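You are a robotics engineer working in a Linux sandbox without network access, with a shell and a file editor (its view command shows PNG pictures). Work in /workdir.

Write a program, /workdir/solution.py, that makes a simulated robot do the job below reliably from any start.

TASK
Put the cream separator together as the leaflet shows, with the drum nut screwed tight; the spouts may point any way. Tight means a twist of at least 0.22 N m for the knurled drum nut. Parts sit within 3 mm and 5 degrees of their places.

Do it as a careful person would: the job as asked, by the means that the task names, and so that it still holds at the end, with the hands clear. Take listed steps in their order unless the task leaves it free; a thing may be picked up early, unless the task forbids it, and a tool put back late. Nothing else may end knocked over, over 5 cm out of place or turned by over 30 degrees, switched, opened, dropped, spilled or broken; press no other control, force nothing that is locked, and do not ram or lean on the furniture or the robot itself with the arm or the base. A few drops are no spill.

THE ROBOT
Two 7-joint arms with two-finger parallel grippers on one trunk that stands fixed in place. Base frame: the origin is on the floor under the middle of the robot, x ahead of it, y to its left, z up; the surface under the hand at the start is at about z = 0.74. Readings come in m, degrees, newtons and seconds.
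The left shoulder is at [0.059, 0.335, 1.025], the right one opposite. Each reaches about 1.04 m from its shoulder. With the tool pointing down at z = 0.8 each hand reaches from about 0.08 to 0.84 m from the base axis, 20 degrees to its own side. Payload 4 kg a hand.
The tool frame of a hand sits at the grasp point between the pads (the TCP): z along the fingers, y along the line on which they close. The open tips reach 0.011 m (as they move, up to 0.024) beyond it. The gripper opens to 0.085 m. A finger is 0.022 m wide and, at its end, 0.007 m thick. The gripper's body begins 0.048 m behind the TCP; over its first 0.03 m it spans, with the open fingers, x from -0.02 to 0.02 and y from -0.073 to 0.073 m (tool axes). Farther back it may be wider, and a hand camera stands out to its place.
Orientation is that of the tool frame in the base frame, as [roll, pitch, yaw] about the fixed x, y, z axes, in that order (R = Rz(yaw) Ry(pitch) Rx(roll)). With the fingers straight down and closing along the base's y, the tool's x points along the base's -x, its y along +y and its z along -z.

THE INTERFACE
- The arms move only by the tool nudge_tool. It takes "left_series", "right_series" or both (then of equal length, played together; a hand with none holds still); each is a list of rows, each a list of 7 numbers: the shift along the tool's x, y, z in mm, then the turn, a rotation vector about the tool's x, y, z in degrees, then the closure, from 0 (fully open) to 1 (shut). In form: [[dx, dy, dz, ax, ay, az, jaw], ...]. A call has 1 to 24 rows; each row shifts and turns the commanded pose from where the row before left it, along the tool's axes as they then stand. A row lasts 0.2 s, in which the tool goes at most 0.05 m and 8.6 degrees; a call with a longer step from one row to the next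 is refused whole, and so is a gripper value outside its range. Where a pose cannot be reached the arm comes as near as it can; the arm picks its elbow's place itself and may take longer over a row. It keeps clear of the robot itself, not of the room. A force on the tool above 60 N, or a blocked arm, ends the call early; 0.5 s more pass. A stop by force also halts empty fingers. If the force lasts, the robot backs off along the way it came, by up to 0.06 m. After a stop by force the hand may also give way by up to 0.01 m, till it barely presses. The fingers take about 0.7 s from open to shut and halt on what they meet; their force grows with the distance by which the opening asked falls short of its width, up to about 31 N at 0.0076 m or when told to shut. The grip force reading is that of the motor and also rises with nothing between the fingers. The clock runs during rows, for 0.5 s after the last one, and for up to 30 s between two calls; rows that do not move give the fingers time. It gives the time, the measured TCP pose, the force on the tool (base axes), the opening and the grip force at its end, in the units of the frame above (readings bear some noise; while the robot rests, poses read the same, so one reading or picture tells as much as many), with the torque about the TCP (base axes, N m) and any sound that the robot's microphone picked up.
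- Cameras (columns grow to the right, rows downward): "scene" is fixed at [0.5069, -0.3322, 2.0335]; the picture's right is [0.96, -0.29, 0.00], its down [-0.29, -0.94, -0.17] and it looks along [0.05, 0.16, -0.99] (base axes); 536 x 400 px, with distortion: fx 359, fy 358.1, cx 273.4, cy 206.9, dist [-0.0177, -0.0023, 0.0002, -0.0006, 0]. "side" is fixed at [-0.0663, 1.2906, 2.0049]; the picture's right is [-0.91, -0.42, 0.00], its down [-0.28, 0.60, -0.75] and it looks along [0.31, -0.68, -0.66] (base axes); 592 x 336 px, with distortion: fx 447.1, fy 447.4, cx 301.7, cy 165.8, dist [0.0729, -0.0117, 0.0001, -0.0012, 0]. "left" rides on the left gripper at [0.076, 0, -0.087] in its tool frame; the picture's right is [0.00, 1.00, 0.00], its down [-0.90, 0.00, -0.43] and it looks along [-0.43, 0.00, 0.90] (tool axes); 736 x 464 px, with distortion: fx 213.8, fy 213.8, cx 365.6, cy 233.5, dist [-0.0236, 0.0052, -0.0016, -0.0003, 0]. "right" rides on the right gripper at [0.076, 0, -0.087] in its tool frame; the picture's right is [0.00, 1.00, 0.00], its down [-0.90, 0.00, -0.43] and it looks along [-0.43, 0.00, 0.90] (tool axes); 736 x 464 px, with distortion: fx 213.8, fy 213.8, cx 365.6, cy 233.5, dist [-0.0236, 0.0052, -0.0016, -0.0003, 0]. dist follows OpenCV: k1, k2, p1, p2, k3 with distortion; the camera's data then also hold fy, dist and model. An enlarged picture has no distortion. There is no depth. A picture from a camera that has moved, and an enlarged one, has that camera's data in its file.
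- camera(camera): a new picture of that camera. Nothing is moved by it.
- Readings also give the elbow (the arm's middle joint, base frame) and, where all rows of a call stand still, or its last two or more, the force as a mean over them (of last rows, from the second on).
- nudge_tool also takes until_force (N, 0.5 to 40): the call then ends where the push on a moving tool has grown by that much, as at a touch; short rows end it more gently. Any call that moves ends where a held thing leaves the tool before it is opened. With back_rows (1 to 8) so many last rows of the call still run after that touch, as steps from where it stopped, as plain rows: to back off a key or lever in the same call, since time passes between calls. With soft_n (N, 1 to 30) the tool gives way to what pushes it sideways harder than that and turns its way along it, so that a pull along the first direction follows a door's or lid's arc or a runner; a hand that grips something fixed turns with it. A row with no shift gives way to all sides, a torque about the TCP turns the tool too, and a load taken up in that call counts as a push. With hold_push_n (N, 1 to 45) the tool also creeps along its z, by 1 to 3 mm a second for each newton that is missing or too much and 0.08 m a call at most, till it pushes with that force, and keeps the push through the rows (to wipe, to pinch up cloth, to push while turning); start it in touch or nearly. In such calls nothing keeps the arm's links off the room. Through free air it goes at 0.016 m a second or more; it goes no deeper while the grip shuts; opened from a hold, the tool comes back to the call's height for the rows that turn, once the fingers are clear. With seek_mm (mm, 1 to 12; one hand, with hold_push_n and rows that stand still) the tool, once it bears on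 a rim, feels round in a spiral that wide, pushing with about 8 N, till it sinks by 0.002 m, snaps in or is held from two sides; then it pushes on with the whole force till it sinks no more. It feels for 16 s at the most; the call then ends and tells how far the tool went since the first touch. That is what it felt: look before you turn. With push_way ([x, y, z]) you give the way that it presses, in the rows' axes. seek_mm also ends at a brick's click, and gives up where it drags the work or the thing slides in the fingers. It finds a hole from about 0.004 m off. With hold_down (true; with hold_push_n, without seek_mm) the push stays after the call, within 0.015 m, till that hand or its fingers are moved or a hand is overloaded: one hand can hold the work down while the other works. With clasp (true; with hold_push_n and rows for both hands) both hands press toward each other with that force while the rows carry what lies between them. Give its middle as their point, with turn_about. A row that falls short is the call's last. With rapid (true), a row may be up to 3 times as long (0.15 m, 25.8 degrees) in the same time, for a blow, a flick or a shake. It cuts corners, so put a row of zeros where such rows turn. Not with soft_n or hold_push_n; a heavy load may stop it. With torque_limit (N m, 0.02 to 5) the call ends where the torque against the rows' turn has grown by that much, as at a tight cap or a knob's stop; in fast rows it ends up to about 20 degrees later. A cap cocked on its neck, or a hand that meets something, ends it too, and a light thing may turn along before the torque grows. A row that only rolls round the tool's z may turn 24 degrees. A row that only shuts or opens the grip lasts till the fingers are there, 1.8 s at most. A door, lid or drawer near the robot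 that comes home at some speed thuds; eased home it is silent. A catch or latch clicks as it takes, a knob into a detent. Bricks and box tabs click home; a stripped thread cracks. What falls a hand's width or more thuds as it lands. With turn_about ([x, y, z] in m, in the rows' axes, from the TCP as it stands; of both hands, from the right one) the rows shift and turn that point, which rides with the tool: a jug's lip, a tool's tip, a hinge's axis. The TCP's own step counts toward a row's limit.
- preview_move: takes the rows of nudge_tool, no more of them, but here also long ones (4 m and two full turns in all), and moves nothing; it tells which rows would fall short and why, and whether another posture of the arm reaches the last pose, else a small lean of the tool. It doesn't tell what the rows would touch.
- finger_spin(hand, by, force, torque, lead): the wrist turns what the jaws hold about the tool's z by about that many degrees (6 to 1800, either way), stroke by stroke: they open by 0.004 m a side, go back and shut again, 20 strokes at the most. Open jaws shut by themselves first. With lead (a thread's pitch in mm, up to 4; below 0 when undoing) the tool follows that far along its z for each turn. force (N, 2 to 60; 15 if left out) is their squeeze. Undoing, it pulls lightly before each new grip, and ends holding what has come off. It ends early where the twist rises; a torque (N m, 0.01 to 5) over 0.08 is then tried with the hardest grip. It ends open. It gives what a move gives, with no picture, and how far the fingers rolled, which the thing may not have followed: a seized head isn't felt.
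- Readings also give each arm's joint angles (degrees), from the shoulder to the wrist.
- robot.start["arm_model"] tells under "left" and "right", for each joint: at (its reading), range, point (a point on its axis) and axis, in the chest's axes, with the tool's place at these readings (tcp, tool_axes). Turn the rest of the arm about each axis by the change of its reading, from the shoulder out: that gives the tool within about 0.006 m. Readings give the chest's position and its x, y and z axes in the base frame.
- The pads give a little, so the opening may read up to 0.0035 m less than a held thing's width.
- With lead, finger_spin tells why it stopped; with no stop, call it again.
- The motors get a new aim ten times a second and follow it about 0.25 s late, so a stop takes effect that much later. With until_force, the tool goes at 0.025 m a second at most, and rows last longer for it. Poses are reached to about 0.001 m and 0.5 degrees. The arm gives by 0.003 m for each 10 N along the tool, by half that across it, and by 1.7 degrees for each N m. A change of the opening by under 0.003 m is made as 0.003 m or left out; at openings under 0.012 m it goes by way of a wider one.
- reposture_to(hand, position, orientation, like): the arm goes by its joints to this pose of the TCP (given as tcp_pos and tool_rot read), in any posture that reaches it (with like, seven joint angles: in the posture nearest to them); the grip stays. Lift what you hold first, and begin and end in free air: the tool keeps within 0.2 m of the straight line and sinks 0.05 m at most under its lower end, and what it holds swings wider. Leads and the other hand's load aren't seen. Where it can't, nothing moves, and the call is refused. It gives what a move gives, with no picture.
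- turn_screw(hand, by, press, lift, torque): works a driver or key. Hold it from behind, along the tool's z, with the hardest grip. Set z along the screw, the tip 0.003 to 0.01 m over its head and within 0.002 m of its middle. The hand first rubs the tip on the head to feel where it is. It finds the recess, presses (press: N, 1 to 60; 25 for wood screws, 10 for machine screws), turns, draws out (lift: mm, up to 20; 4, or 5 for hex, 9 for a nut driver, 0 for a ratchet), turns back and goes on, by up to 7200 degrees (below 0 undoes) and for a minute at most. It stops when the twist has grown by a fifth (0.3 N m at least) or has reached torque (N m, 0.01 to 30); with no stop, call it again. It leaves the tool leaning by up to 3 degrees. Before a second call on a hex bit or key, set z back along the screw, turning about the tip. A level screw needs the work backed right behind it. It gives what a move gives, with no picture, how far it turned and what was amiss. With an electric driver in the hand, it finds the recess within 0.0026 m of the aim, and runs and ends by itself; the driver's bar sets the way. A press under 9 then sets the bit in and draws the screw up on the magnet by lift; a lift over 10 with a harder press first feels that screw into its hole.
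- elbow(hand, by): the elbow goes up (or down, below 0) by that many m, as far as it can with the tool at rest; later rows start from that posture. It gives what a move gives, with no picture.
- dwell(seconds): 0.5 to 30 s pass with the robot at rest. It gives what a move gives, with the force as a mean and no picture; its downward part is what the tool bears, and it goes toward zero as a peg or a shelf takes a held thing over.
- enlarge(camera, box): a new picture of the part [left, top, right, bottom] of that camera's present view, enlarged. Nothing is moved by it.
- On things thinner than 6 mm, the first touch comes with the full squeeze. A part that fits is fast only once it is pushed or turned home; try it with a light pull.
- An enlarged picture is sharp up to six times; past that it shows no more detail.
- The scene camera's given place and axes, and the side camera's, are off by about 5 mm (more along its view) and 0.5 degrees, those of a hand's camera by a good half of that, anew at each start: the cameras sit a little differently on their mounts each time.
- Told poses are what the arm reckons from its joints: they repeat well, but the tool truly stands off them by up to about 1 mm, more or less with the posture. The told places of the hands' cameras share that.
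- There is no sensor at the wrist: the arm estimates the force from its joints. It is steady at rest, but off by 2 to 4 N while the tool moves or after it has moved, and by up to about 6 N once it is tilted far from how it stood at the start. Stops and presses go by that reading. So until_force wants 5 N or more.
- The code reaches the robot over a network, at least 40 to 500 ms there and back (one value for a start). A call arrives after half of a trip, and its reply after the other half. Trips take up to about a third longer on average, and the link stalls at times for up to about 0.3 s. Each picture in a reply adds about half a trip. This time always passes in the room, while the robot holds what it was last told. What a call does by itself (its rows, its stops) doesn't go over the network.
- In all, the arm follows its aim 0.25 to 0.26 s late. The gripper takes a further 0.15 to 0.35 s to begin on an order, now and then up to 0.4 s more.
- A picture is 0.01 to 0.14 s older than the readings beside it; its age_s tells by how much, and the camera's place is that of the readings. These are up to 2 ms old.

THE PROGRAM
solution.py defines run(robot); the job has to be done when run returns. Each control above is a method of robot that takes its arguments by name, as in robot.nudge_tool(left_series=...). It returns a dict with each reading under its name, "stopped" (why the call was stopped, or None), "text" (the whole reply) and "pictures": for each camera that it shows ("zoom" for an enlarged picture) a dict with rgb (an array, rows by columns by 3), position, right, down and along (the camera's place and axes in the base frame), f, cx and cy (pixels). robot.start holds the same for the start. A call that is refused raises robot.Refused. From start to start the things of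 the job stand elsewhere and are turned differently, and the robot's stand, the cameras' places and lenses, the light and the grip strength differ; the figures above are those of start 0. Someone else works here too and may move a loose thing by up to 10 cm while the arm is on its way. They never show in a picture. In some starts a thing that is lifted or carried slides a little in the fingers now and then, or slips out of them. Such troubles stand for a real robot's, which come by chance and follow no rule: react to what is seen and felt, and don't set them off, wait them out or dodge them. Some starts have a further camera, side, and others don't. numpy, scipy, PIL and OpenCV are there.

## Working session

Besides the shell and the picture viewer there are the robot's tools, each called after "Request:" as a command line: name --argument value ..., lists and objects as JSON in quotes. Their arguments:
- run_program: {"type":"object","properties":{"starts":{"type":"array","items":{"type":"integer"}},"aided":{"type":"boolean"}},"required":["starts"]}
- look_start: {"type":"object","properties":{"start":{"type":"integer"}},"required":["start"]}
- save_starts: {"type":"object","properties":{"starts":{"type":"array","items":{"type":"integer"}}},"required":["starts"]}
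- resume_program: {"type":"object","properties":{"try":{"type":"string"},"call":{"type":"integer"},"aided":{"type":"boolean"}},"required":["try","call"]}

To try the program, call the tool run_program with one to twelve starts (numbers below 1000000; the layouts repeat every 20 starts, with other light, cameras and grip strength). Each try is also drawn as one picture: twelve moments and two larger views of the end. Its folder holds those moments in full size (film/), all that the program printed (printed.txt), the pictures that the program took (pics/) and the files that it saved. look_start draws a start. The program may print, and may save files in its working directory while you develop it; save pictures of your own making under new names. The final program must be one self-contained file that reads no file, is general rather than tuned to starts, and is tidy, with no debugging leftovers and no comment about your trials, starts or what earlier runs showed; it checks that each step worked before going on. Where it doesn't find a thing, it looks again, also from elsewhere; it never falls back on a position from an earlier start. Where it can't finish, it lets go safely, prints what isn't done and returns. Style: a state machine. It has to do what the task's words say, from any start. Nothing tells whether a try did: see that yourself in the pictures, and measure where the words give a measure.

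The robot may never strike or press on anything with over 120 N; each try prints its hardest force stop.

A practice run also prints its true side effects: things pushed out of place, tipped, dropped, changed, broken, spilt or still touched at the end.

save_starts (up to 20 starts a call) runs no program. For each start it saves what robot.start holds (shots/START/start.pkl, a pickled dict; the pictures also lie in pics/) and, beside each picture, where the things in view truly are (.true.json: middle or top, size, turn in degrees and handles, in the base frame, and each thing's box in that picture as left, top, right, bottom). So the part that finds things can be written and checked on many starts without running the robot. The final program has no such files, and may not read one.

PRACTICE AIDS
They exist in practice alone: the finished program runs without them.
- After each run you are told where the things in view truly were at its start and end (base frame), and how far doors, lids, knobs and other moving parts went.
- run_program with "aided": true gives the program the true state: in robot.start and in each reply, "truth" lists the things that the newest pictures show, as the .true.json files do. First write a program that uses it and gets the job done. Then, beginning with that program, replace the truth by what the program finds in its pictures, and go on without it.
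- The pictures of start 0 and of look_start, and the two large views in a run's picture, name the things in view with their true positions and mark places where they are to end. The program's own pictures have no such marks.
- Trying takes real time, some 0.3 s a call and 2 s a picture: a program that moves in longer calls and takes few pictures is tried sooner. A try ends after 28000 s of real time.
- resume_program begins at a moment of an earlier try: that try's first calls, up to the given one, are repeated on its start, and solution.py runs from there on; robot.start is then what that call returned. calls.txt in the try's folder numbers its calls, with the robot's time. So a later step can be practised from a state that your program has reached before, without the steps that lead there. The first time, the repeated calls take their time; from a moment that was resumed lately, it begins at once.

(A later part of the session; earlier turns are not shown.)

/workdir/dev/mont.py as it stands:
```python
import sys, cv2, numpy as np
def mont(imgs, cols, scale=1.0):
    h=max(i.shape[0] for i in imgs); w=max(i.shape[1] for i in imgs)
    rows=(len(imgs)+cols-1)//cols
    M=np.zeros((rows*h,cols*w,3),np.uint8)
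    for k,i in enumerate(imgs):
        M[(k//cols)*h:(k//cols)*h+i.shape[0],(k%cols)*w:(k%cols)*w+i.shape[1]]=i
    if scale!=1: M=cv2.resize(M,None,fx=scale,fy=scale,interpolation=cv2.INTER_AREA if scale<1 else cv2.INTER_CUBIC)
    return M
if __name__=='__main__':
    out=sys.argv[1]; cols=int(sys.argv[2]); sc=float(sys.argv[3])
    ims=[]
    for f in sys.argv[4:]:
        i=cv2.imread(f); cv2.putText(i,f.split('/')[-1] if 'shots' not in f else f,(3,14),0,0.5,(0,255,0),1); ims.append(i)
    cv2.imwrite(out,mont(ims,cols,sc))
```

View /workdir/dev/m1.png

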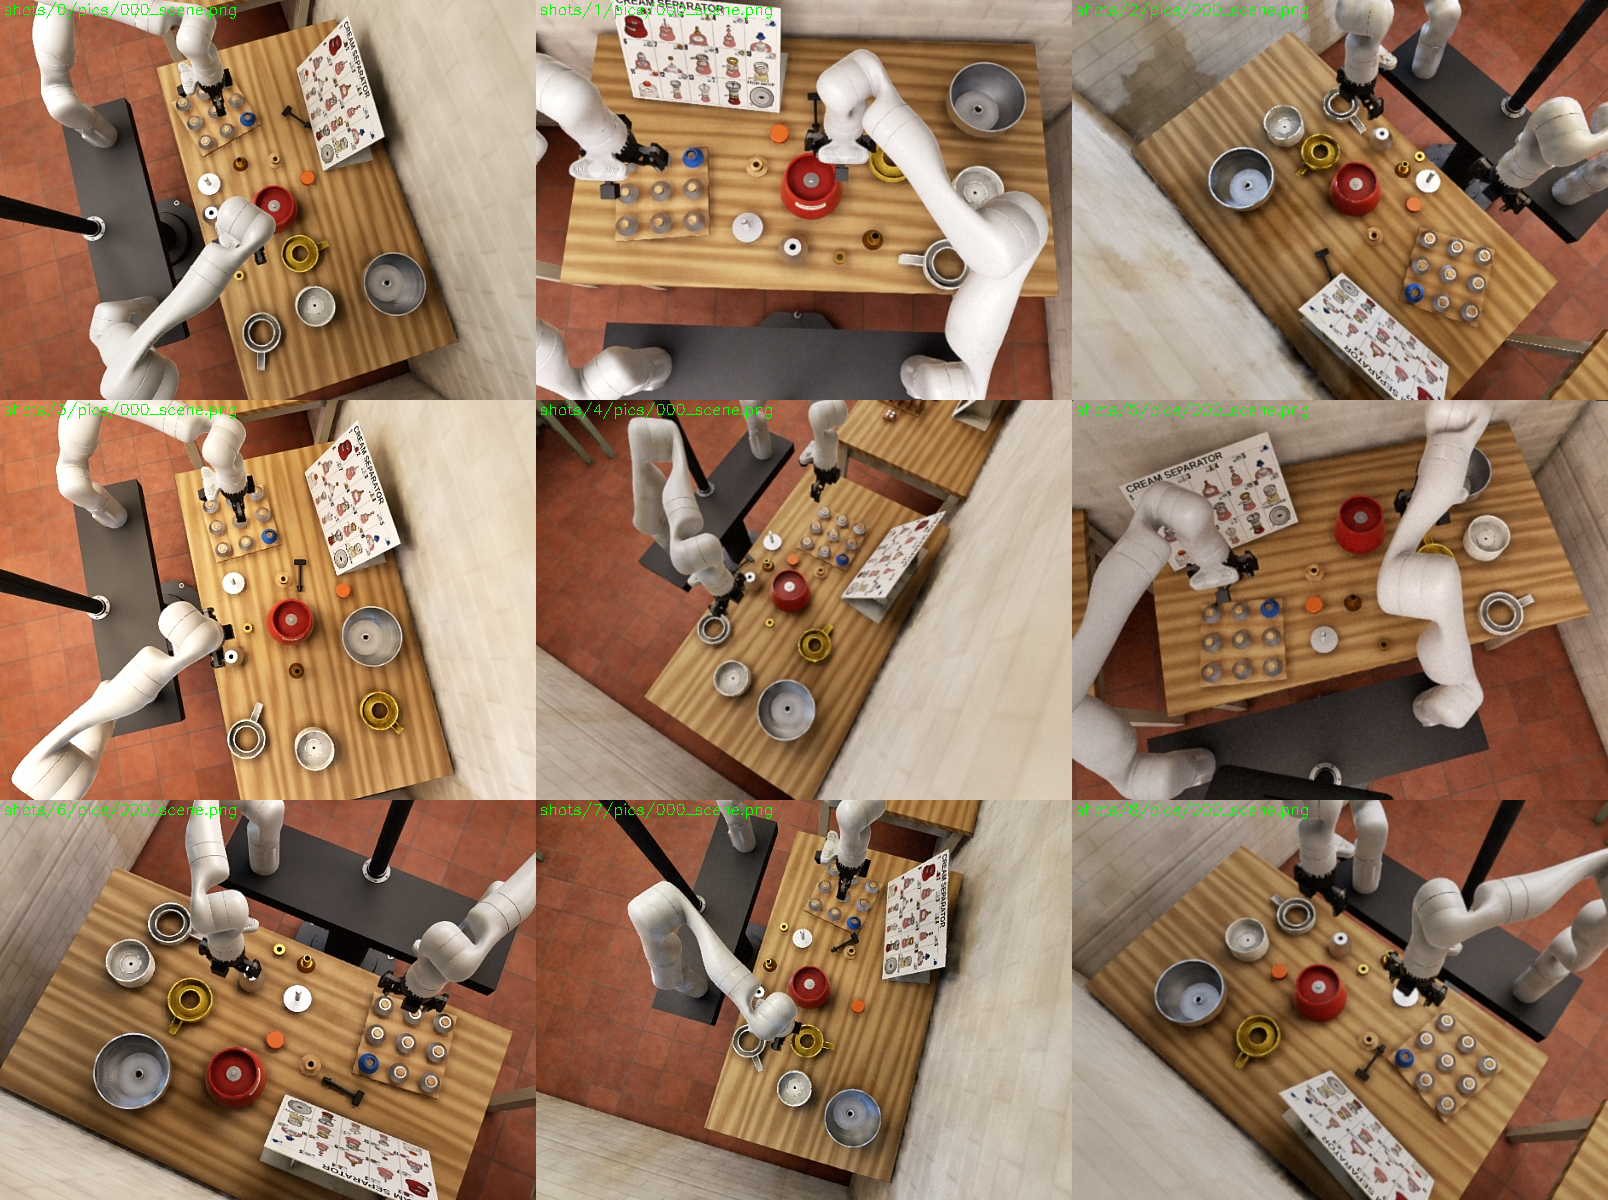

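View /workdir/dev/m2.png

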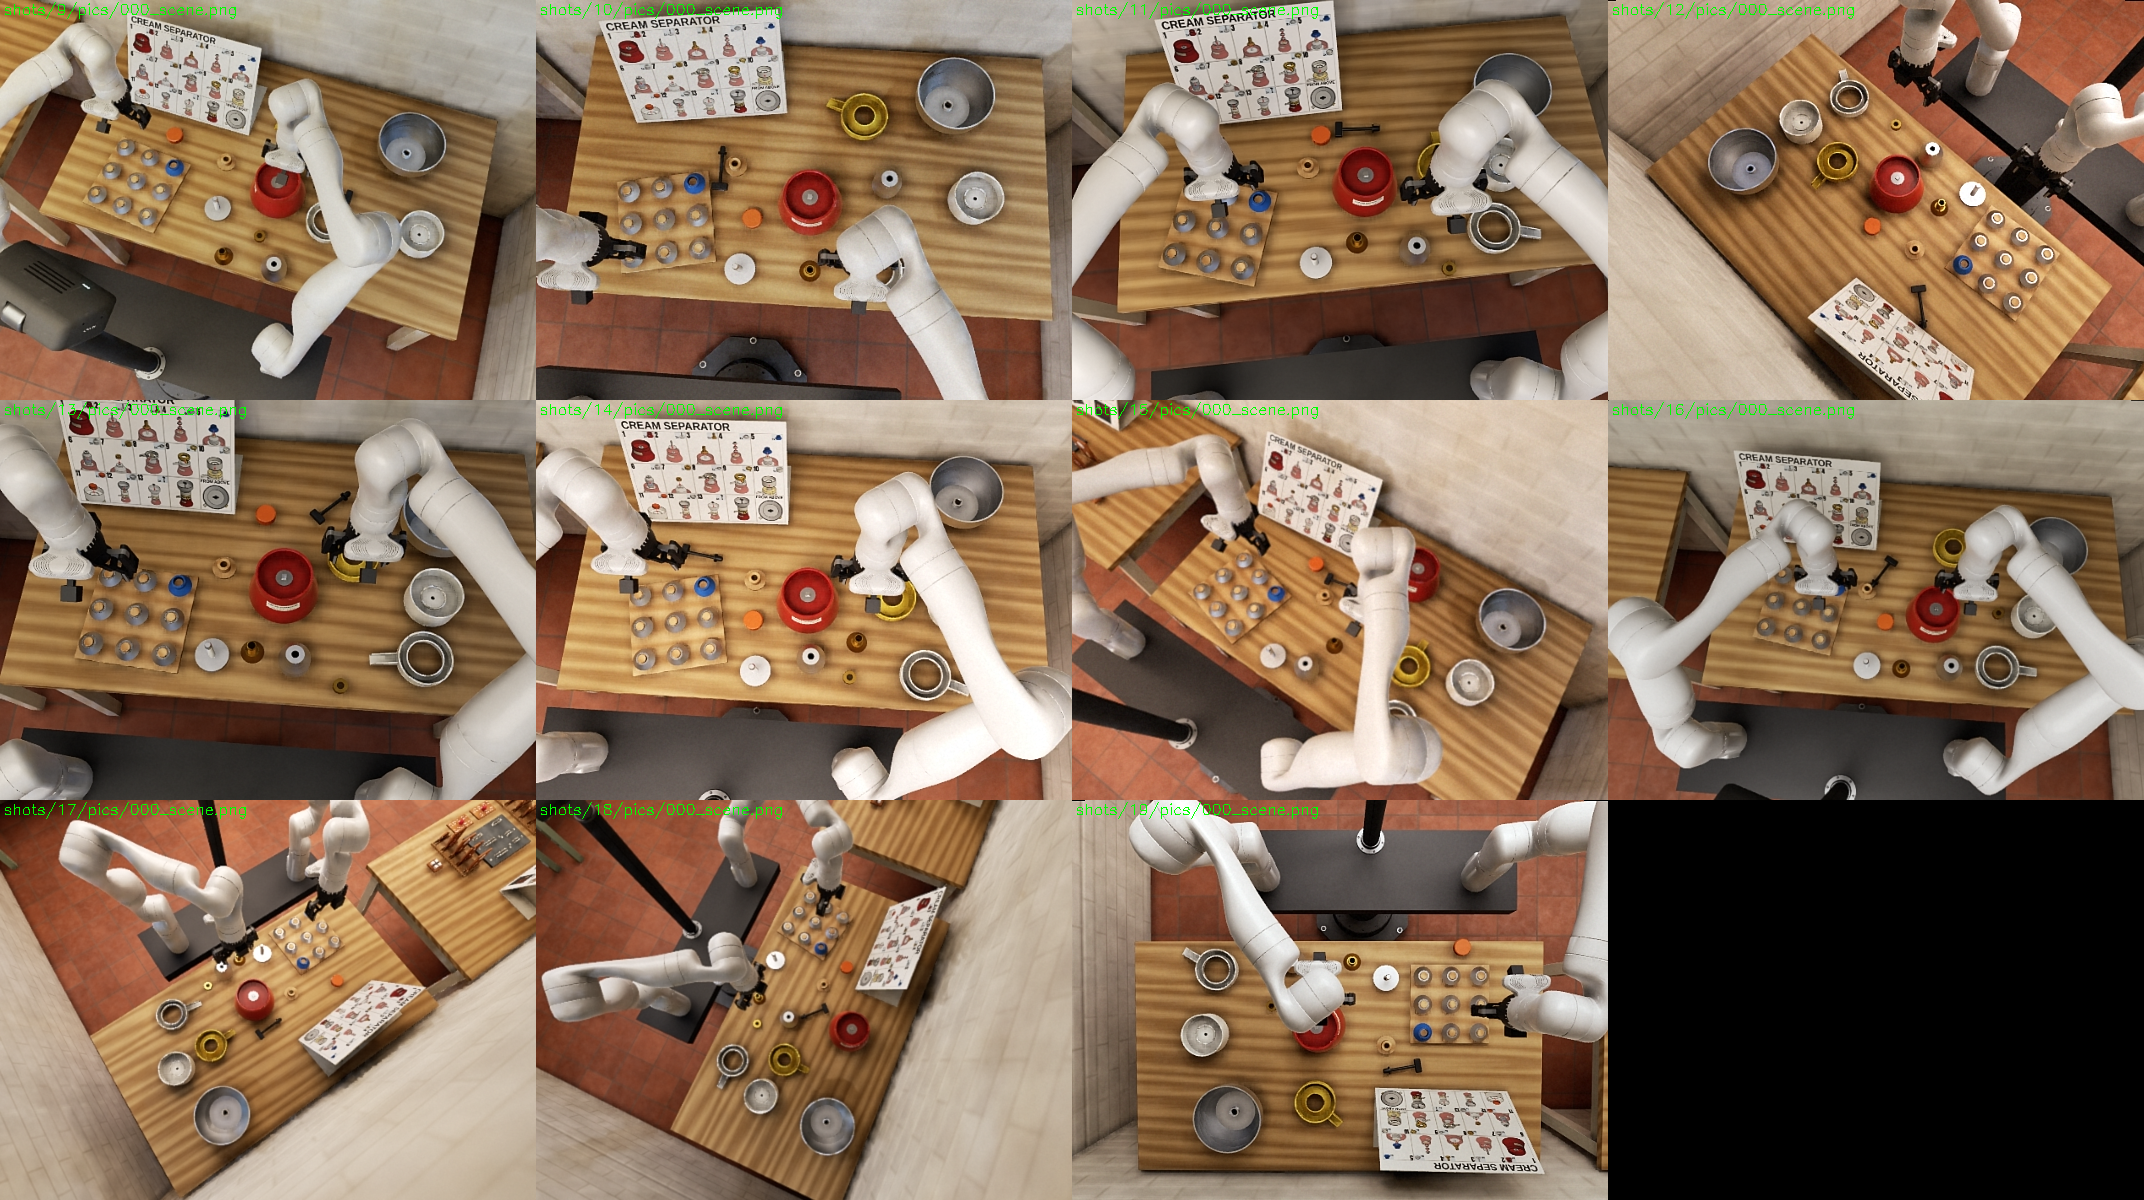

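```bash
cd /workdir; cat > dev/alltruth.py <<'E'
import json,glob,pickle
import numpy as np
for s in range(20):
    d={}
    discs=set()
    for f in glob.glob(f'shots/{s}/pics/*.true.json'):
        for t in json.load(open(f))['things']:
            if t['name']=='cone disc': discs.add(tuple(t['centre']))
            d[t['name']]=t
    st=pickle.load(open(f'shots/{s}/start.pkl','rb'))
    print(s, 'ndisc',len(discs), list(st['pictures']), st['left_tcp_pos'], st['right_tcp_pos'], st['chest position'])
    print('   ', '; '.join(f"{k.split()[-2][:3]}{k.split()[-1][:4]} {v['centre'][0]:.3f},{v['centre'][1]:.3f} y{v['yaw']:.0f} z{v['foot_top_z'][0]:.3f}" for k,v in d.items()))
    if s in (0,1,2,3): print('   ',{k:v['size'] for k,v in d.items()})
E
python3 dev/alltruth.py
cat > solution.py <<'E'
import numpy as np, cv2
def run(robot):
    r=robot.enlarge(camera='scene', box=[60,10,260,130]) 
    r=robot.enlarge(camera='scene', box=[60,10,160,70]) 
    r=robot.enlarge(camera='scene', box=[150,10,250,70]) 
    r=robot.enlarge(camera='scene', box=[60,60,160,125]) 
    r=robot.enlarge(camera='scene', box=[150,60,255,125]) 
    print(r['text'])
    print(r['pictures']['zoom'].keys(), r['pictures']['zoom']['rgb'].shape)
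    print(robot.start.keys())
    print(dir(robot))
    print(robot.start.get('truth'))
E
```

```text
0 ndisc 8 ['scene', 'right', 'left', 'side'] [0.5046, 0.2035, 1.0163] [0.4914, -0.2324, 1.0667] [0.0001, -0.0, 1.0248]
    motbase 0.581,-0.125 y-93 z0.740; drubase 0.384,0.034 y-67 z0.740; bradist 0.514,0.076 y81 z0.740; condisc 0.567,0.313 y-76 z0.763; parcone 0.588,0.228 y-76 z0.763; druhood 0.370,-0.082 y-92 z0.740; skispou 0.408,-0.544 y-18 z0.740; crespou 0.643,-0.301 y93 z0.740; flocham 0.613,-0.483 y-90 z0.740
    {'separator motor base': [0.172, 0.172, 0.112], 'drum base': [0.08, 0.08, 0.093], 'brass distributor': [0.056, 0.053, 0.057], 'cone disc': [0.058, 0.058, 0.017], 'blue parting cone': [0.058, 0.058, 0.027], 'drum hood': [0.075, 0.073, 0.068], 'white skim spout': [0.128, 0.189, 0.032], 'yellow cream spout': [0.128, 0.174, 0.032], 'float chamber': [0.128, 0.128, 0.068]}
1 ndisc 8 ['scene', 'right', 'left', 'side'] [0.4604, 0.288, 1.1182] [0.5325, -0.1106, 1.0267] [-0.0, 0.0002, 1.0248]
    motbase 0.530,-0.050 y-90 z0.740; drubase 0.419,0.115 y30 z0.740; bradist 0.396,-0.216 y97 z0.740; condisc 0.596,0.361 y-84 z0.763; parcone 0.605,0.273 y-84 z0.763; druhood 0.360,-0.008 y179 z0.740; skispou 0.337,-0.379 y174 z0.740; crespou 0.642,-0.275 y74 z0.740; flocham 0.524,-0.483 y-55 z0.740
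    {'separator motor base': [0.172, 0.172, 0.112], 'drum base': [0.08, 0.08, 0.093], 'brass distributor': [0.056, 0.053, 0.057], 'cone disc': [0.058, 0.058, 0.017], 'blue parting cone': [0.058, 0.058, 0.027], 'drum hood': [0.075, 0.073, 0.068], 'white skim spout': [0.128, 0.189, 0.032], 'yellow cream spout': [0.128, 0.174, 0.032], 'float chamber': [0.128, 0.128, 0.068]}
2 ndisc 8 ['scene', 'right', 'left', 'side'] [0.4368, 0.1438, 1.0993] [0.4833, -0.2491, 1.0641] [-0.0001, -0.0001, 1.0247]
    motbase 0.580,-0.150 y-90 z0.740; drubase 0.377,-0.012 y-94 z0.740; bradist 0.407,-0.098 y-92 z0.740; condisc 0.633,0.289 y-61 z0.763; parcone 0.675,0.212 y-61 z0.763; druhood 0.390,-0.225 y105 z0.740; skispou 0.399,-0.388 y175 z0.740; crespou 0.596,-0.330 y91 z0.740; flocham 0.602,-0.482 y-95 z0.740
    {'separator motor base': [0.172, 0.172, 0.112], 'drum base': [0.08, 0.08, 0.093], 'brass distributor': [0.056, 0.053, 0.057], 'cone disc': [0.058, 0.058, 0.017], 'blue parting cone': [0.058, 0.058, 0.027], 'drum hood': [0.075, 0.073, 0.068], 'white skim spout': [0.128, 0.189, 0.032], 'yellow cream spout': [0.128, 0.174, 0.032], 'float chamber': [0.128, 0.128, 0.068]}
3 ndisc 8 ['scene', 'right', 'left', 'side'] [0.5229, 0.1468, 1.0338] [0.3953, -0.2347, 1.1197] [0.0, 0.0001, 1.025]
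    motbase 0.613,-0.205 y-5 z0.740; drubase 0.444,-0.022 y-97 z0.740; bradist 0.596,-0.380 y150 z0.740; condisc 0.603,0.206 y-86 z0.763; parcone 0.609,0.118 y-86 z0.763; druhood 0.387,-0.281 y107 z0.740; skispou 0.393,-0.540 y147 z0.740; crespou 0.856,-0.594 y34 z0.740; flocham 0.593,-0.643 y102 z0.740
    {'separator motor base': [0.172, 0.172, 0.112], 'drum base': [0.08, 0.08, 0.093], 'brass distributor': [0.056, 0.053, 0.057], 'cone disc': [0.058, 0.058, 0.017], 'blue parting cone': [0.058, 0.058, 0.027], 'drum hood': [0.075, 0.073, 0.068], 'white skim spout': [0.128, 0.189, 0.032], 'yellow cream spout': [0.128, 0.174, 0.032], 'float chamber': [0.128, 0.128, 0.068]}
4 ndisc 8 ['scene', 'right', 'left', 'side'] [0.537, 0.0827, 1.0171] [0.5123, -0.4456, 1.057] [0.0, -0.0, 1.0247]
    motbase 0.580,-0.250 y-90 z0.740; drubase 0.382,-0.082 y-89 z0.740; bradist 0.428,-0.190 y99 z0.740; condisc 0.693,0.082 y-88 z0.763; parcone 0.696,-0.006 y-88 z0.763; druhood 0.412,-0.290 y-172 z0.740; skispou 0.387,-0.509 y-166 z0.740; crespou 0.784,-0.369 y172 z0.740; flocham 0.578,-0.663 y84 z0.740
5 ndisc 8 ['scene', 'right', 'left', 'side'] [0.4496, 0.0968, 1.0562] [0.5027, -0.3778, 1.0813] [-0.0, 0.0, 1.0247]
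    motbase 0.650,-0.274 y88 z0.740; drubase 0.323,-0.083 y-68 z0.740; bradist 0.417,-0.194 y69 z0.740; condisc 0.463,0.142 y-98 z0.763; parcone 0.451,0.055 y-98 z0.763; druhood 0.402,-0.321 y116 z0.740; skispou 0.281,-0.646 y13 z0.740; crespou 0.499,-0.472 y87 z0.740; flocham 0.516,-0.649 y16 z0.740
6 ndisc 8 ['scene', 'right', 'left', 'side'] [0.4203, 0.1867, 1.0942] [0.4999, -0.2137, 1.0533] [-0.0002, -0.0001, 1.0248]
    motbase 0.707,-0.128 y-175 z0.740; drubase 0.427,-0.060 y-73 z0.740; bradist 0.317,-0.079 y-116 z0.740; condisc 0.512,0.285 y-83 z0.763; parcone 0.523,0.197 y-83 z0.763; druhood 0.426,-0.205 y171 z0.740; skispou 0.369,-0.468 y-177 z0.740; crespou 0.582,-0.341 y85 z0.740; flocham 0.534,-0.542 y91 z0.740
7 ndisc 8 ['scene', 'right', 'left', 'side'] [0.54, 0.0615, 1.1193] [0.4803, -0.4034, 1.0594] [-0.0, 0.0001, 1.0248]
    motbase 0.503,-0.212 y175 z0.740; drubase 0.419,-0.020 y-99 z0.740; bradist 0.321,-0.163 y-146 z0.740; condisc 0.621,0.183 y-101 z0.763; parcone 0.604,0.097 y-101 z0.763; druhood 0.322,-0.290 y-78 z0.740; skispou 0.354,-0.505 y37 z0.740; crespou 0.575,-0.418 y94 z0.740; flocham 0.556,-0.603 y-88 z0.740
8 ndisc 8 ['scene', 'right', 'left', 'side'] [0.4532, 0.0793, 1.0972] [0.4009, -0.2257, 1.1023] [-0.0, 0.0001, 1.0248]
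    motbase 0.501,-0.173 y-75 z0.740; drubase 0.325,0.036 y-74 z0.740; bradist 0.259,-0.080 y40 z0.740; condisc 0.515,0.241 y-101 z0.763; parcone 0.498,0.154 y-101 z0.763; druhood 0.321,-0.233 y128 z0.740; skispou 0.323,-0.453 y-5 z0.740; crespou 0.743,-0.229 y96 z0.740; flocham 0.503,-0.479 y103 z0.740
9 ndisc 8 ['scene', 'right', 'left', 'side'] [0.4971, 0.2181, 1.0472] [0.4907, -0.2349, 1.0609] [0.0, 0.0001, 1.0248]
    motbase 0.536,-0.186 y-179 z0.740; drubase 0.431,-0.027 y166 z0.740; bradist 0.296,-0.093 y-121 z0.740; condisc 0.524,0.231 y-97 z0.763; parcone 0.514,0.143 y-97 z0.763; druhood 0.301,-0.248 y-99 z0.740; skispou 0.485,-0.388 y-1 z0.740; crespou 0.761,-0.195 y-178 z0.740; flocham 0.523,-0.627 y-4 z0.740
10 ndisc 8 ['scene', 'right', 'left', 'side'] [0.4363, 0.1447, 1.1216] [0.4482, -0.3073, 1.0714] [0.0, -0.0001, 1.0248]
    motbase 0.629,-0.207 y-95 z0.740; drubase 0.445,-0.035 y-167 z0.740; bradist 0.451,-0.217 y-155 z0.740; condisc 0.647,0.191 y-79 z0.763; parcone 0.663,0.104 y-79 z0.763; druhood 0.696,-0.409 y-69 z0.740; skispou 0.462,-0.420 y0 z0.740; crespou 0.891,-0.319 y157 z0.740; flocham 0.663,-0.639 y65 z0.740
11 ndisc 8 ['scene', 'right', 'left', 'side'] [0.506, 0.1979, 1.0169] [0.4145, -0.1998, 1.0994] [-0.0, 0.0, 1.0248]
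    motbase 0.572,-0.093 y-89 z0.740; drubase 0.382,0.051 y46 z0.740; bradist 0.424,-0.057 y-102 z0.740; condisc 0.579,0.265 y-107 z0.763; parcone 0.553,0.180 y-107 z0.763; druhood 0.387,-0.196 y-21 z0.740; skispou 0.415,-0.434 y-13 z0.740; crespou 0.623,-0.300 y90 z0.740; flocham 0.583,-0.450 y95 z0.740
12 ndisc 8 ['scene', 'right', 'left', 'side'] [0.3761, 0.0104, 1.0404] [0.4227, -0.3418, 1.098] [0.0001, 0.0001, 1.0246]
    motbase 0.533,-0.275 y3 z0.740; drubase 0.384,-0.088 y-95 z0.740; bradist 0.487,-0.134 y-91 z0.740; condisc 0.569,0.122 y-84 z0.763; parcone 0.578,0.034 y-84 z0.763; druhood 0.380,-0.269 y98 z0.740; skispou 0.398,-0.627 y-32 z0.740; crespou 0.625,-0.465 y91 z0.740; flocham 0.590,-0.643 y-89 z0.740
13 ndisc 8 ['scene', 'right', 'left', 'side'] [0.4056, 0.2176, 1.0892] [0.486, -0.2426, 1.0474] [-0.0001, -0.0, 1.0245]
    motbase 0.535,-0.103 y-89 z0.740; drubase 0.360,0.055 y-90 z0.740; bradist 0.376,-0.039 y152 z0.740; condisc 0.532,0.238 y-95 z0.763; parcone 0.525,0.151 y-95 z0.763; druhood 0.359,-0.139 y23 z0.740; skispou 0.380,-0.411 y-177 z0.740; crespou 0.659,-0.271 y90 z0.740; flocham 0.531,-0.462 y-89 z0.740
14 ndisc 8 ['scene', 'right', 'left', 'side'] [0.4473, 0.1059, 1.1027] [0.4375, -0.3228, 1.0991] [-0.0, 0.0001, 1.0249]
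    motbase 0.480,-0.200 y-90 z0.740; drubase 0.287,-0.073 y11 z0.740; bradist 0.380,-0.337 y52 z0.740; condisc 0.488,0.169 y-78 z0.763; parcone 0.507,0.083 y-78 z0.763; druhood 0.324,-0.217 y36 z0.740; skispou 0.291,-0.545 y-17 z0.740; crespou 0.530,-0.423 y98 z0.740; flocham 0.490,-0.590 y-89 z0.740
15 ndisc 8 ['scene', 'right', 'left', 'side'] [0.4538, 0.0741, 1.047] [0.4385, -0.322, 1.0948] [-0.0001, 0.0, 1.0249]
    motbase 0.763,-0.317 y-97 z0.740; drubase 0.280,-0.080 y-78 z0.740; bradist 0.417,-0.221 y85 z0.740; condisc 0.475,0.124 y-104 z0.763; parcone 0.455,0.039 y-104 z0.763; druhood 0.307,-0.192 y-77 z0.740; skispou 0.310,-0.537 y-8 z0.740; crespou 0.506,-0.455 y88 z0.740; flocham 0.537,-0.633 y-51 z0.740
16 ndisc 8 ['scene', 'right', 'left', 'side'] [0.4562, 0.0543, 1.0197] [0.466, -0.2799, 1.0249] [-0.0001, -0.0001, 1.0248]
    motbase 0.470,-0.239 y-93 z0.740; drubase 0.301,-0.045 y-72 z0.740; bradist 0.300,-0.150 y-90 z0.740; condisc 0.554,0.157 y-100 z0.763; parcone 0.540,0.070 y-100 z0.763; druhood 0.310,-0.291 y-45 z0.740; skispou 0.320,-0.465 y-3 z0.740; crespou 0.696,-0.317 y-22 z0.740; flocham 0.485,-0.548 y-89 z0.740
17 ndisc 8 ['scene', 'right', 'left', 'side'] [0.443, 0.122, 1.1028] [0.4157, -0.1969, 1.1106] [-0.0001, -0.0001, 1.0247]
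    motbase 0.480,-0.200 y-90 z0.740; drubase 0.317,-0.048 y-108 z0.740; bradist 0.282,-0.148 y-93 z0.740; condisc 0.459,0.158 y-89 z0.763; parcone 0.460,0.070 y-89 z0.763; druhood 0.292,-0.235 y5 z0.740; skispou 0.341,-0.485 y170 z0.740; crespou 0.539,-0.427 y179 z0.740; flocham 0.542,-0.608 y90 z0.740
18 ndisc 8 ['scene', 'right', 'left', 'side'] [0.498, 0.2177, 1.0173] [0.4203, -0.187, 1.0882] [0.0, 0.0002, 1.0245]
    motbase 0.768,-0.138 y19 z0.740; drubase 0.353,0.019 y-102 z0.740; bradist 0.360,-0.163 y126 z0.740; condisc 0.530,0.230 y-100 z0.763; parcone 0.515,0.143 y-100 z0.763; druhood 0.516,-0.192 y6 z0.740; skispou 0.377,-0.474 y-2 z0.740; crespou 0.592,-0.356 y88 z0.740; flocham 0.547,-0.520 y-102 z0.740
19 ndisc 8 ['scene', 'right', 'left', 'side'] [0.4668, 0.2785, 1.074] [0.441, -0.1291, 1.0892] [0.0001, 0.0, 1.0247]
    motbase 0.527,-0.164 y-167 z0.740; drubase 0.378,0.049 y-84 z0.740; bradist 0.327,-0.058 y0 z0.740; condisc 0.548,0.250 y-90 z0.763; parcone 0.548,0.162 y-90 z0.763; druhood 0.325,-0.242 y15 z0.740; skispou 0.337,-0.507 y-30 z0.740; crespou 0.784,-0.156 y136 z0.740; flocham 0.554,-0.512 y-81 z0.740
```

Request:
run_program --starts '[10]' --aided true

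```text
start 10: the program ran to its end; ended at 2 s after 5 calls; force stops 0; side effects: none; picture: runs/002_start10/film.png
truly, at the start (base frame, m): separator motor base middle [0.629, -0.207, 0.796], turned -95.0 degrees; drum base middle [0.445, -0.035, 0.787], turned -167.0 degrees; brass distributor middle [0.451, -0.217, 0.768], turned -155.0 degrees; cone disc middle [0.457, 0.245, 0.771], turned -79.0 degrees; cone disc middle [0.474, 0.158, 0.771], turned -79.0 degrees; cone disc middle [0.49, 0.072, 0.771], turned -79.0 degrees; cone disc middle [0.544, 0.261, 0.771], turned -79.0 degrees; cone disc middle [0.56, 0.174, 0.771], turned -79.0 degrees; cone disc middle [0.576, 0.088, 0.771], turned -79.0 degrees; cone disc middle [0.63, 0.277, 0.771], turned -79.0 degrees; cone disc middle [0.647, 0.191, 0.771], turned -79.0 degrees; blue parting cone middle [0.663, 0.104, 0.776], turned -79.0 degrees; drum hood middle [0.696, -0.409, 0.774], turned -69.0 degrees; white skim spout middle [0.462, -0.42, 0.756], turned 0.0 degrees; yellow cream spout middle [0.891, -0.319, 0.756], turned 157.0 degrees; float chamber middle [0.663, -0.639, 0.774], turned 65.0 degrees
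truly, at the end (base frame, m): separator motor base middle [0.629, -0.207, 0.796], turned -95.0 degrees; drum base middle [0.445, -0.035, 0.787], turned -167.0 degrees; brass distributor middle [0.451, -0.217, 0.768], turned -155.0 degrees; cone disc middle [0.457, 0.245, 0.771], turned -79.0 degrees; cone disc middle [0.474, 0.158, 0.771], turned -79.0 degrees; cone disc middle [0.49, 0.072, 0.771], turned -79.0 degrees; cone disc middle [0.544, 0.261, 0.771], turned -79.0 degrees; cone disc middle [0.56, 0.174, 0.771], turned -79.0 degrees; cone disc middle [0.576, 0.088, 0.771], turned -79.0 degrees; cone disc middle [0.63, 0.277, 0.771], turned -79.0 degrees; cone disc middle [0.647, 0.191, 0.771], turned -79.0 degrees; blue parting cone middle [0.663, 0.104, 0.776], turned -79.0 degrees; drum hood middle [0.696, -0.409, 0.774], turned -69.0 degrees; white skim spout middle [0.462, -0.42, 0.756], turned 0.0 degrees; yellow cream spout middle [0.891, -0.319, 0.756], turned 157.0 degrees; float chamber middle [0.663, -0.639, 0.774], turned 65.0 degrees
e__', '__ne__', '__new__', '__reduce__', '__reduce_ex__', '__repr__', '__setattr__', '__sizeof__', '__static_attributes__', '__str__', '__subclasshook__', '__weakref__', '_answer', '_n', 'start']
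[{'name': 'separator motor base', 'centre': [0.629, -0.207, 0.796], 'size': [0.172, 0.172, 0.112], 'yaw': -95.0, 'tilt': 0, 'foot_top_z': [0.74, 0.852]}, {'name': 'drum base', 'centre': [0.445, -0.035, 0.787], 'size': [0.08, 0.08, 0.093], 'yaw': -167.0, 'tilt': 0, 'foot_top_z': [0.74, 0.833]}, {'name': 'brass distributor', 'centre': [0.451, -0.217, 0.768], 'size': [0.056, 0.053, 0.057], 'yaw': -155.0, 'tilt': 0, 'foot_top_z': [0.74, 0.797]}, {'name': 'cone disc', 'centre': [0.457, 0.245, 0.771], 'size': [0.058, 0.058, 0.017], 'yaw': -79.0, 'tilt': 0, 'foot_top_z': [0.763, 0.78]}, {'name': 'cone disc', 'centre': [0.474, 0.158, 0.771], 'size': [0.058, 0.058, 0.017], 'yaw': -79.0, 'tilt': 0, 'foot_top_z': [0.763, 0.78]}, {'name': 'cone disc', 'centre': [0.49, 0.072, 0.771], 'size': [0.058, 0.058, 0.017], 'yaw': -79.0, 'tilt': 0, 'foot_top_z': [0.763, 0.78]}, {'name': 'cone disc', 'centre': [0.544, 0.261, 0.771], 'size': [0.058, 0.058, 0.017], 'yaw': -79.0, 'tilt': 0, 'foot_top_z': [0.763, 0.78]}, {'name': 'cone disc', 'centre': [0.56, 0.174, 0.771], 'size': [0.058, 0.058, 0.017], 'yaw': -79.0, 'tilt': 0, 'foot_top_z': [0.763, 0.78]}, {'name': 'cone disc', 'centre': [0.576, 0.088, 0.771], 'size': [0.058, 0.058, 0.017], 'yaw': -79.0, 'tilt': 0, 'foot_top_z': [0.763, 0.78]}, {'name': 'cone disc', 'centre': [0.63, 0.277, 0.771], 'size': [0.058, 0.058, 0.017], 'yaw': -79.0, 'tilt': 0, 'foot_top_z': [0.763, 0.78]}, {'name': 'cone disc', 'centre': [0.647, 0.191, 0.771], 'size': [0.058, 0.058, 0.017], 'yaw': -79.0, 'tilt': 0, 'foot_top_z': [0.763, 0.78]}, {'name': 'blue parting cone', 'centre': [0.663, 0.104, 0.776], 'size': [0.058, 0.058, 0.027], 'yaw': -79.0, 'tilt': 0, 'foot_top_z': [0.763, 0.79]}, {'name': 'drum hood', 'centre': [0.696, -0.409, 0.774], 'size': [0.075, 0.073, 0.068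], 'yaw': -69.0, 'tilt': 0, 'foot_top_z': [0.74, 0.808]}, {'name': 'white skim spout', 'centre': [0.462, -0.42, 0.756], 'size': [0.128, 0.189, 0.032], 'yaw': 0.0, 'tilt': 0, 'foot_top_z': [0.74, 0.772]}, {'name': 'yellow cream spout', 'centre': [0.891, -0.319, 0.756], 'size': [0.128, 0.174, 0.032], 'yaw': 157.0, 'tilt': 0, 'foot_top_z': [0.74, 0.772]}, {'name': 'float chamber', 'centre': [0.663, -0.639, 0.774], 'size': [0.128, 0.128, 0.068], 'yaw': 65.0, 'tilt': 0, 'foot_top_z': [0.74, 0.808]}]
```

```bash
cd /workdir; ls -R runs/002_start10 | head -50; cat runs/002_start10/calls.txt; cut -c1-400 runs/002_start10/printed.txt | head -30
```

```text
runs/002_start10:
calls.txt
film
film.png
pics
printed.txt
solution.py

runs/002_start10/film:
00_0s.png
01_0s.png
02_0s.png
03_0s.png
04_0s.png
05_0s.png
06_2s.png
07_2s.png
08_2s.png
09_2s.png
10_2s.png
11_2s.png

runs/002_start10/pics:
000_left.json
000_left.png
000_right.json
000_right.png
000_scene.json
000_scene.png
000_side.json
000_side.png
001_zoom.json
001_zoom.png
002_zoom.json
002_zoom.png
003_zoom.json
003_zoom.png
004_zoom.json
004_zoom.png
005_zoom.json
005_zoom.png
1 0.2 s enlarge
2 0.6 s enlarge
3 0.9 s enlarge
4 1.3 s enlarge
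5 1.7 s enlarge
5.09 times; it has an f, cx and cy of its own
dict_keys(['position', 'right', 'down', 'along', 'f', 'cx', 'cy', 'age_s', 'rgb']) (396, 536, 3)
dict_keys(['stopped', 'text', 't', 'left_tcp_pos', 'left_tool_rot', 'left_wrist_force', 'left_torque', 'left_grip_width', 'left_grasp_force', 'left_joint angles', 'left_elbow', 'right_tcp_pos', 'right_tool_rot', 'right_wrist_force', 'right_torque', 'right_grip_width', 'right_grasp_force', 'right_joint angles', 'right_elbow', 'chest position', 'chest axes', 'truth', 'pictures', 'arm_model'])
['Refused', '__class__', '__delattr__', '__dict__', '__dir__', '__doc__', '__eq__', '__firstlineno__', '__format__', '__ge__', '__getattr__', '__getattribute__', '__getstate__', '__gt__', '__hash__', '__init__', '__init_subclass__', '__le__', '__lt__', '__module__', '__ne__', '__new__', '__reduce__', '__reduce_ex__', '__repr__', '__setattr__', '__sizeof__', '__static_attributes__', '__str__', '__s
[{'name': 'separator motor base', 'centre': [0.629, -0.207, 0.796], 'size': [0.172, 0.172, 0.112], 'yaw': -95.0, 'tilt': 0, 'foot_top_z': [0.74, 0.852]}, {'name': 'drum base', 'centre': [0.445, -0.035, 0.787], 'size': [0.08, 0.08, 0.093], 'yaw': -167.0, 'tilt': 0, 'foot_top_z': [0.74, 0.833]}, {'name': 'brass distributor', 'centre': [0.451, -0.217, 0.768], 'size': [0.056, 0.053, 0.057], 'yaw': -15
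```

```bash
cd /workdir; python3 dev/mont.py dev/m1.png 2 1.7 runs/002_start10/pics/00{2,3,4,5}_zoom.png
```

```text
(no output)
```

View /workdir/dev/m1.png

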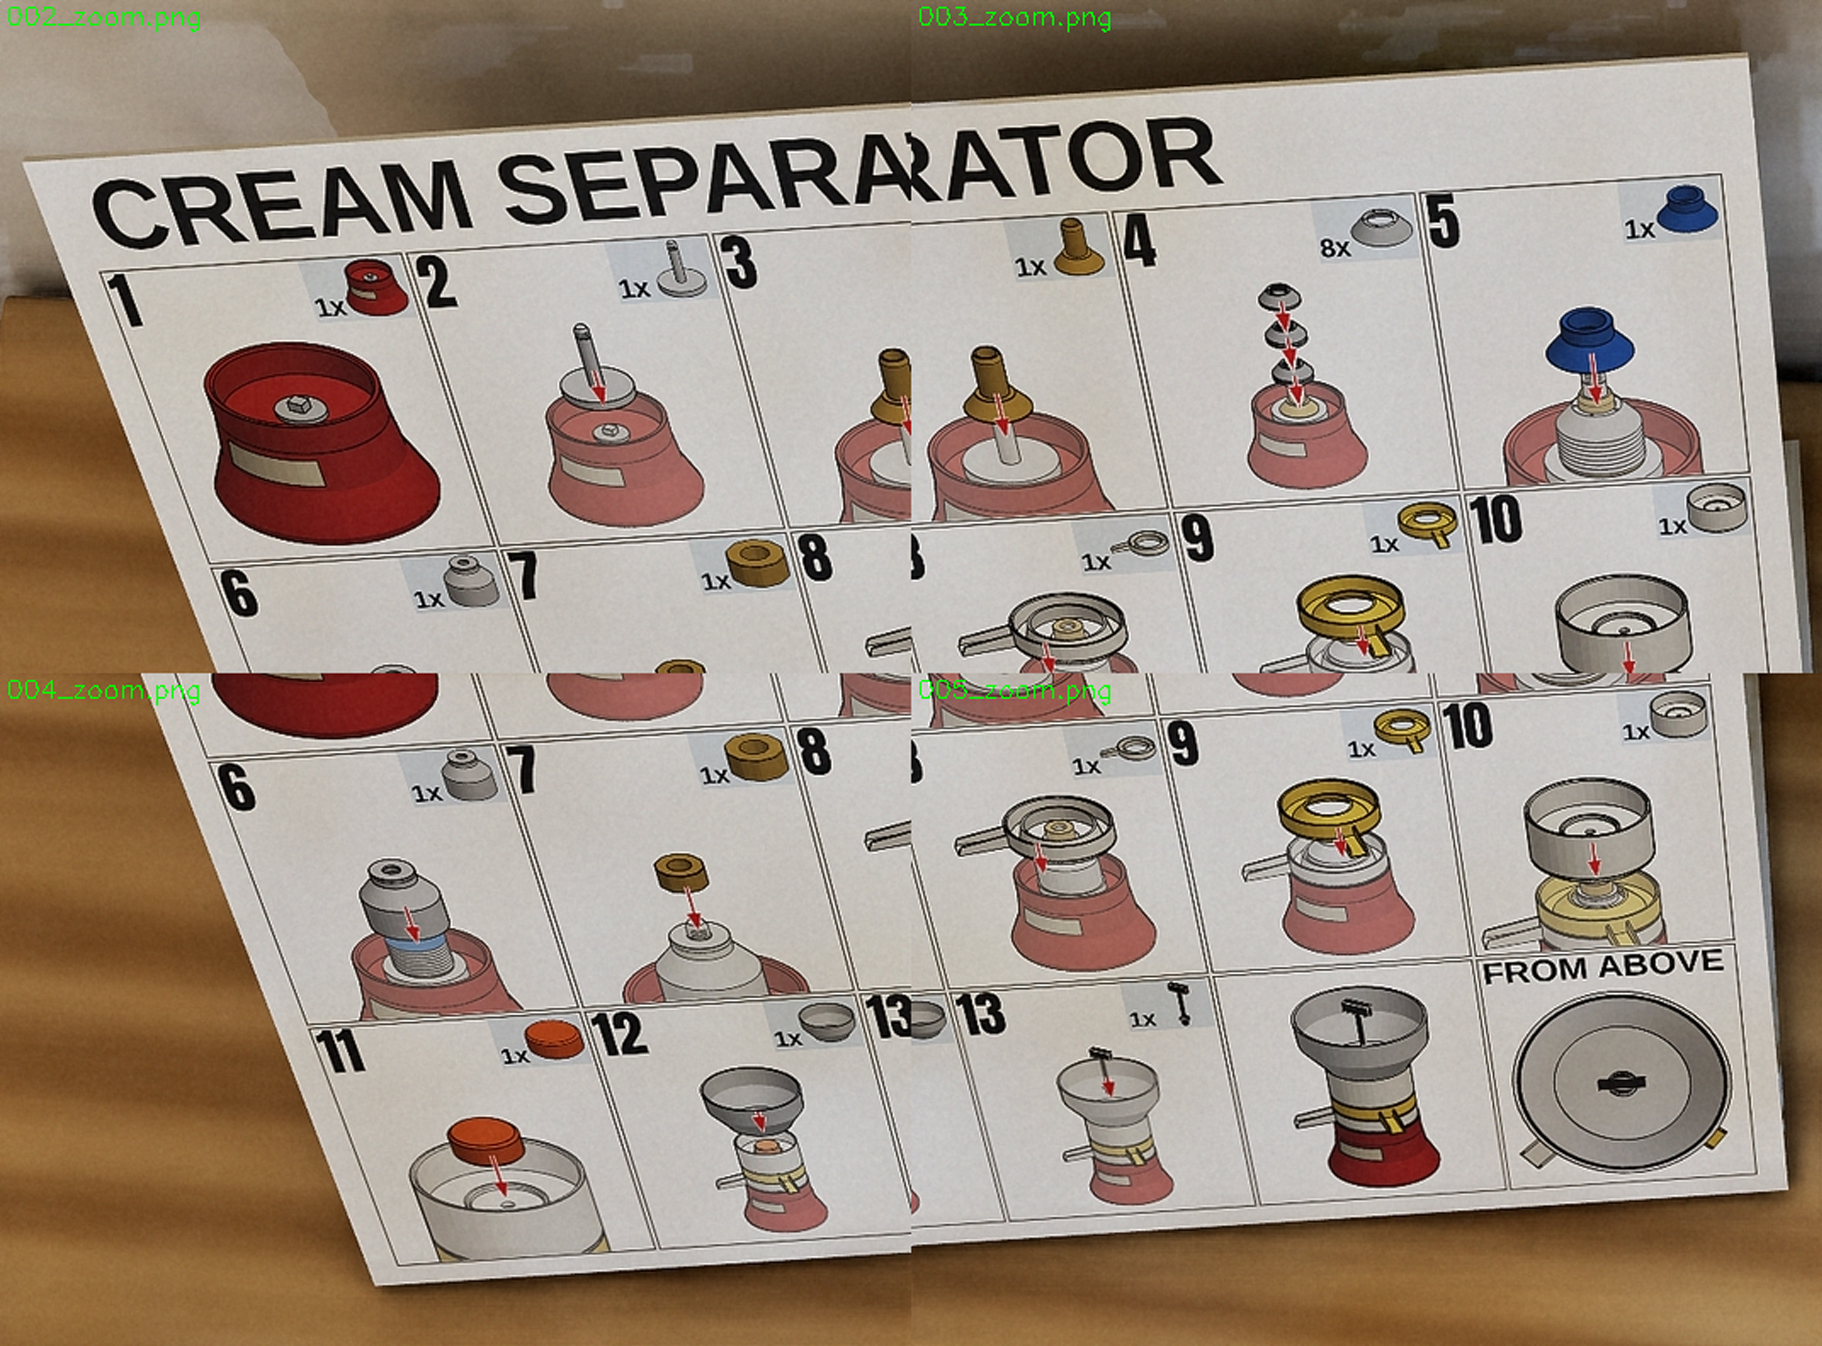

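```bash
cd /workdir; cat > dev/lib0.py <<'E'
import numpy as np, cv2, pickle
from scipy.spatial.transform import Rotation as Rot
DOWN=np.array([[-1.,0,0],[0,1,0],[0,0,-1]])
def Rz(a): return Rot.from_euler('z',a,degrees=True).as_matrix()
def Ry(a): return Rot.from_euler('y',a,degrees=True).as_matrix()
def Rx(a): return Rot.from_euler('x',a,degrees=True).as_matrix()
class Bot:
    def __init__(s,robot):
        s.r=robot; s.last=dict(robot.start); s.jaw={'left':0.,'right':0.}; s.log=[]
    def upd(s,r):
        s.last.update(r); return r
    def pose(s,h):
        return np.array(s.last[h+'_tcp_pos']), Rot.from_euler('xyz',s.last[h+'_tool_rot'],degrees=True).as_matrix()
    def rows(s,p0,R0,p1,R1,jaw,step=0.04,ang=8.):
        rv=Rot.from_matrix(R0.T@R1).as_rotvec()
        n=int(max(1,np.ceil(np.linalg.norm(p1-p0)/step),np.ceil(np.degrees(np.linalg.norm(rv))/ang)))
        out=[];R=R0
        for i in range(n):
            out.append([*(R.T@(p1-p0)/n*1000),*np.degrees(rv/n),jaw]); R=R@Rot.from_rotvec(rv/n).as_matrix()
        return [[float(x) for x in r] for r in out]
    def move(s,h,p,R=None,jaw=None,step=0.04,ang=8.,**kw):
        p0,R0=s.pose(h)
        if R is None: R=R0
        if jaw is not None: s.jaw[h]=jaw
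        rows=s.rows(p0,R0,np.array(p,float),R,s.jaw[h],step,ang)
        for i in range(0,len(rows),24):
            r=s.upd(s.r.nudge_tool(**{h+'_series':rows[i:i+24]},**kw))
            if r['stopped']: print('STOP',r['stopped']); break
        return r
    def grip(s,h,jaw):
        s.jaw[h]=jaw
        return s.upd(s.r.nudge_tool(**{h+'_series':[[0,0,0,0,0,0,jaw]]}))
    def zoom(s,h,P,half,tag=''):
        p,R=s.pose(h)
        c=p+R@np.array([.076,0,-.087]); A=R@np.array([[0,1,0],[-.9018,0,-.4321],[-.4321,0,.9018]]).T
        q=A.T@(np.array(P)-c); u=365.6+213.8*q[0]/q[2]; v=233.5+213.8*q[1]/q[2]
        w=max(213.8*half/q[2],38.7)
        box=[u-w*736/464,v-w,u+w*736/464,v+w]
        box=[int(max(0,box[0])),int(max(0,box[1])),int(min(736,box[2])),int(min(464,box[3]))]
        r=s.r.enlarge(camera=h,box=box)
        s.log.append(dict(tag=tag,h=h,p=p,R=R,pic=r['pictures']['zoom'],truth=r.get('truth')))
        return r
    def lookpose(s,P,dist,az,el):
        """camera looks at P from azimuth az (direction of view, deg) and elevation el (deg down)"""
        R=Rz(az)@Ry(-(90-el-25.6))@DOWN
        al=R@np.array([-.4321,0,.9018])
        c=np.array(P)-dist*al
        return c-R@np.array([.076,0,-.087]),R
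E
cat dev/lib0.py > solution.py; cat >> solution.py <<'E'
def run(robot):
    b=Bot(robot)
    r=b.move('right',[0.5,-0.2,1.05],DOWN); print(r['text']); print(r.keys(), list(r['pictures']))
    print([t['name'] for t in r.get('truth',[])])
    r=b.move('left',[0.45,0.35,1.1],DOWN); print(r['text'])
    for tag,P,half in [('motor',[0.629,-0.207,0.83],0.09),('dbase',[0.445,-0.035,0.78],0.06),('dist',[0.451,-0.217,0.765],0.04),('hood',[0.696,-0.409,0.775],0.05),('white',[0.462,-0.42,0.756],0.1),('chamber',[0.663,-0.639,0.775],0.08)]:
        for el in (90,50):
            p,R=b.lookpose(P,0.27,0,el)
            p0,R0=b.pose('right')
            b.move('right',[p[0],p[1],max(p[2],1.0)],R)
            r=b.move('right',p,R)
            print(tag,el,p,b.pose('right')[0],r['stopped'], r['right_joint angles'])
            r=b.zoom('right',P,half,tag)
            print([t['name'] for t in r.get('truth',[])])
            b.move('right',[p[0],p[1],max(p[2],1.0)],R)
    pickle.dump(b.log,open('log.pkl','wb'))
E
```

```text
(no output)
```

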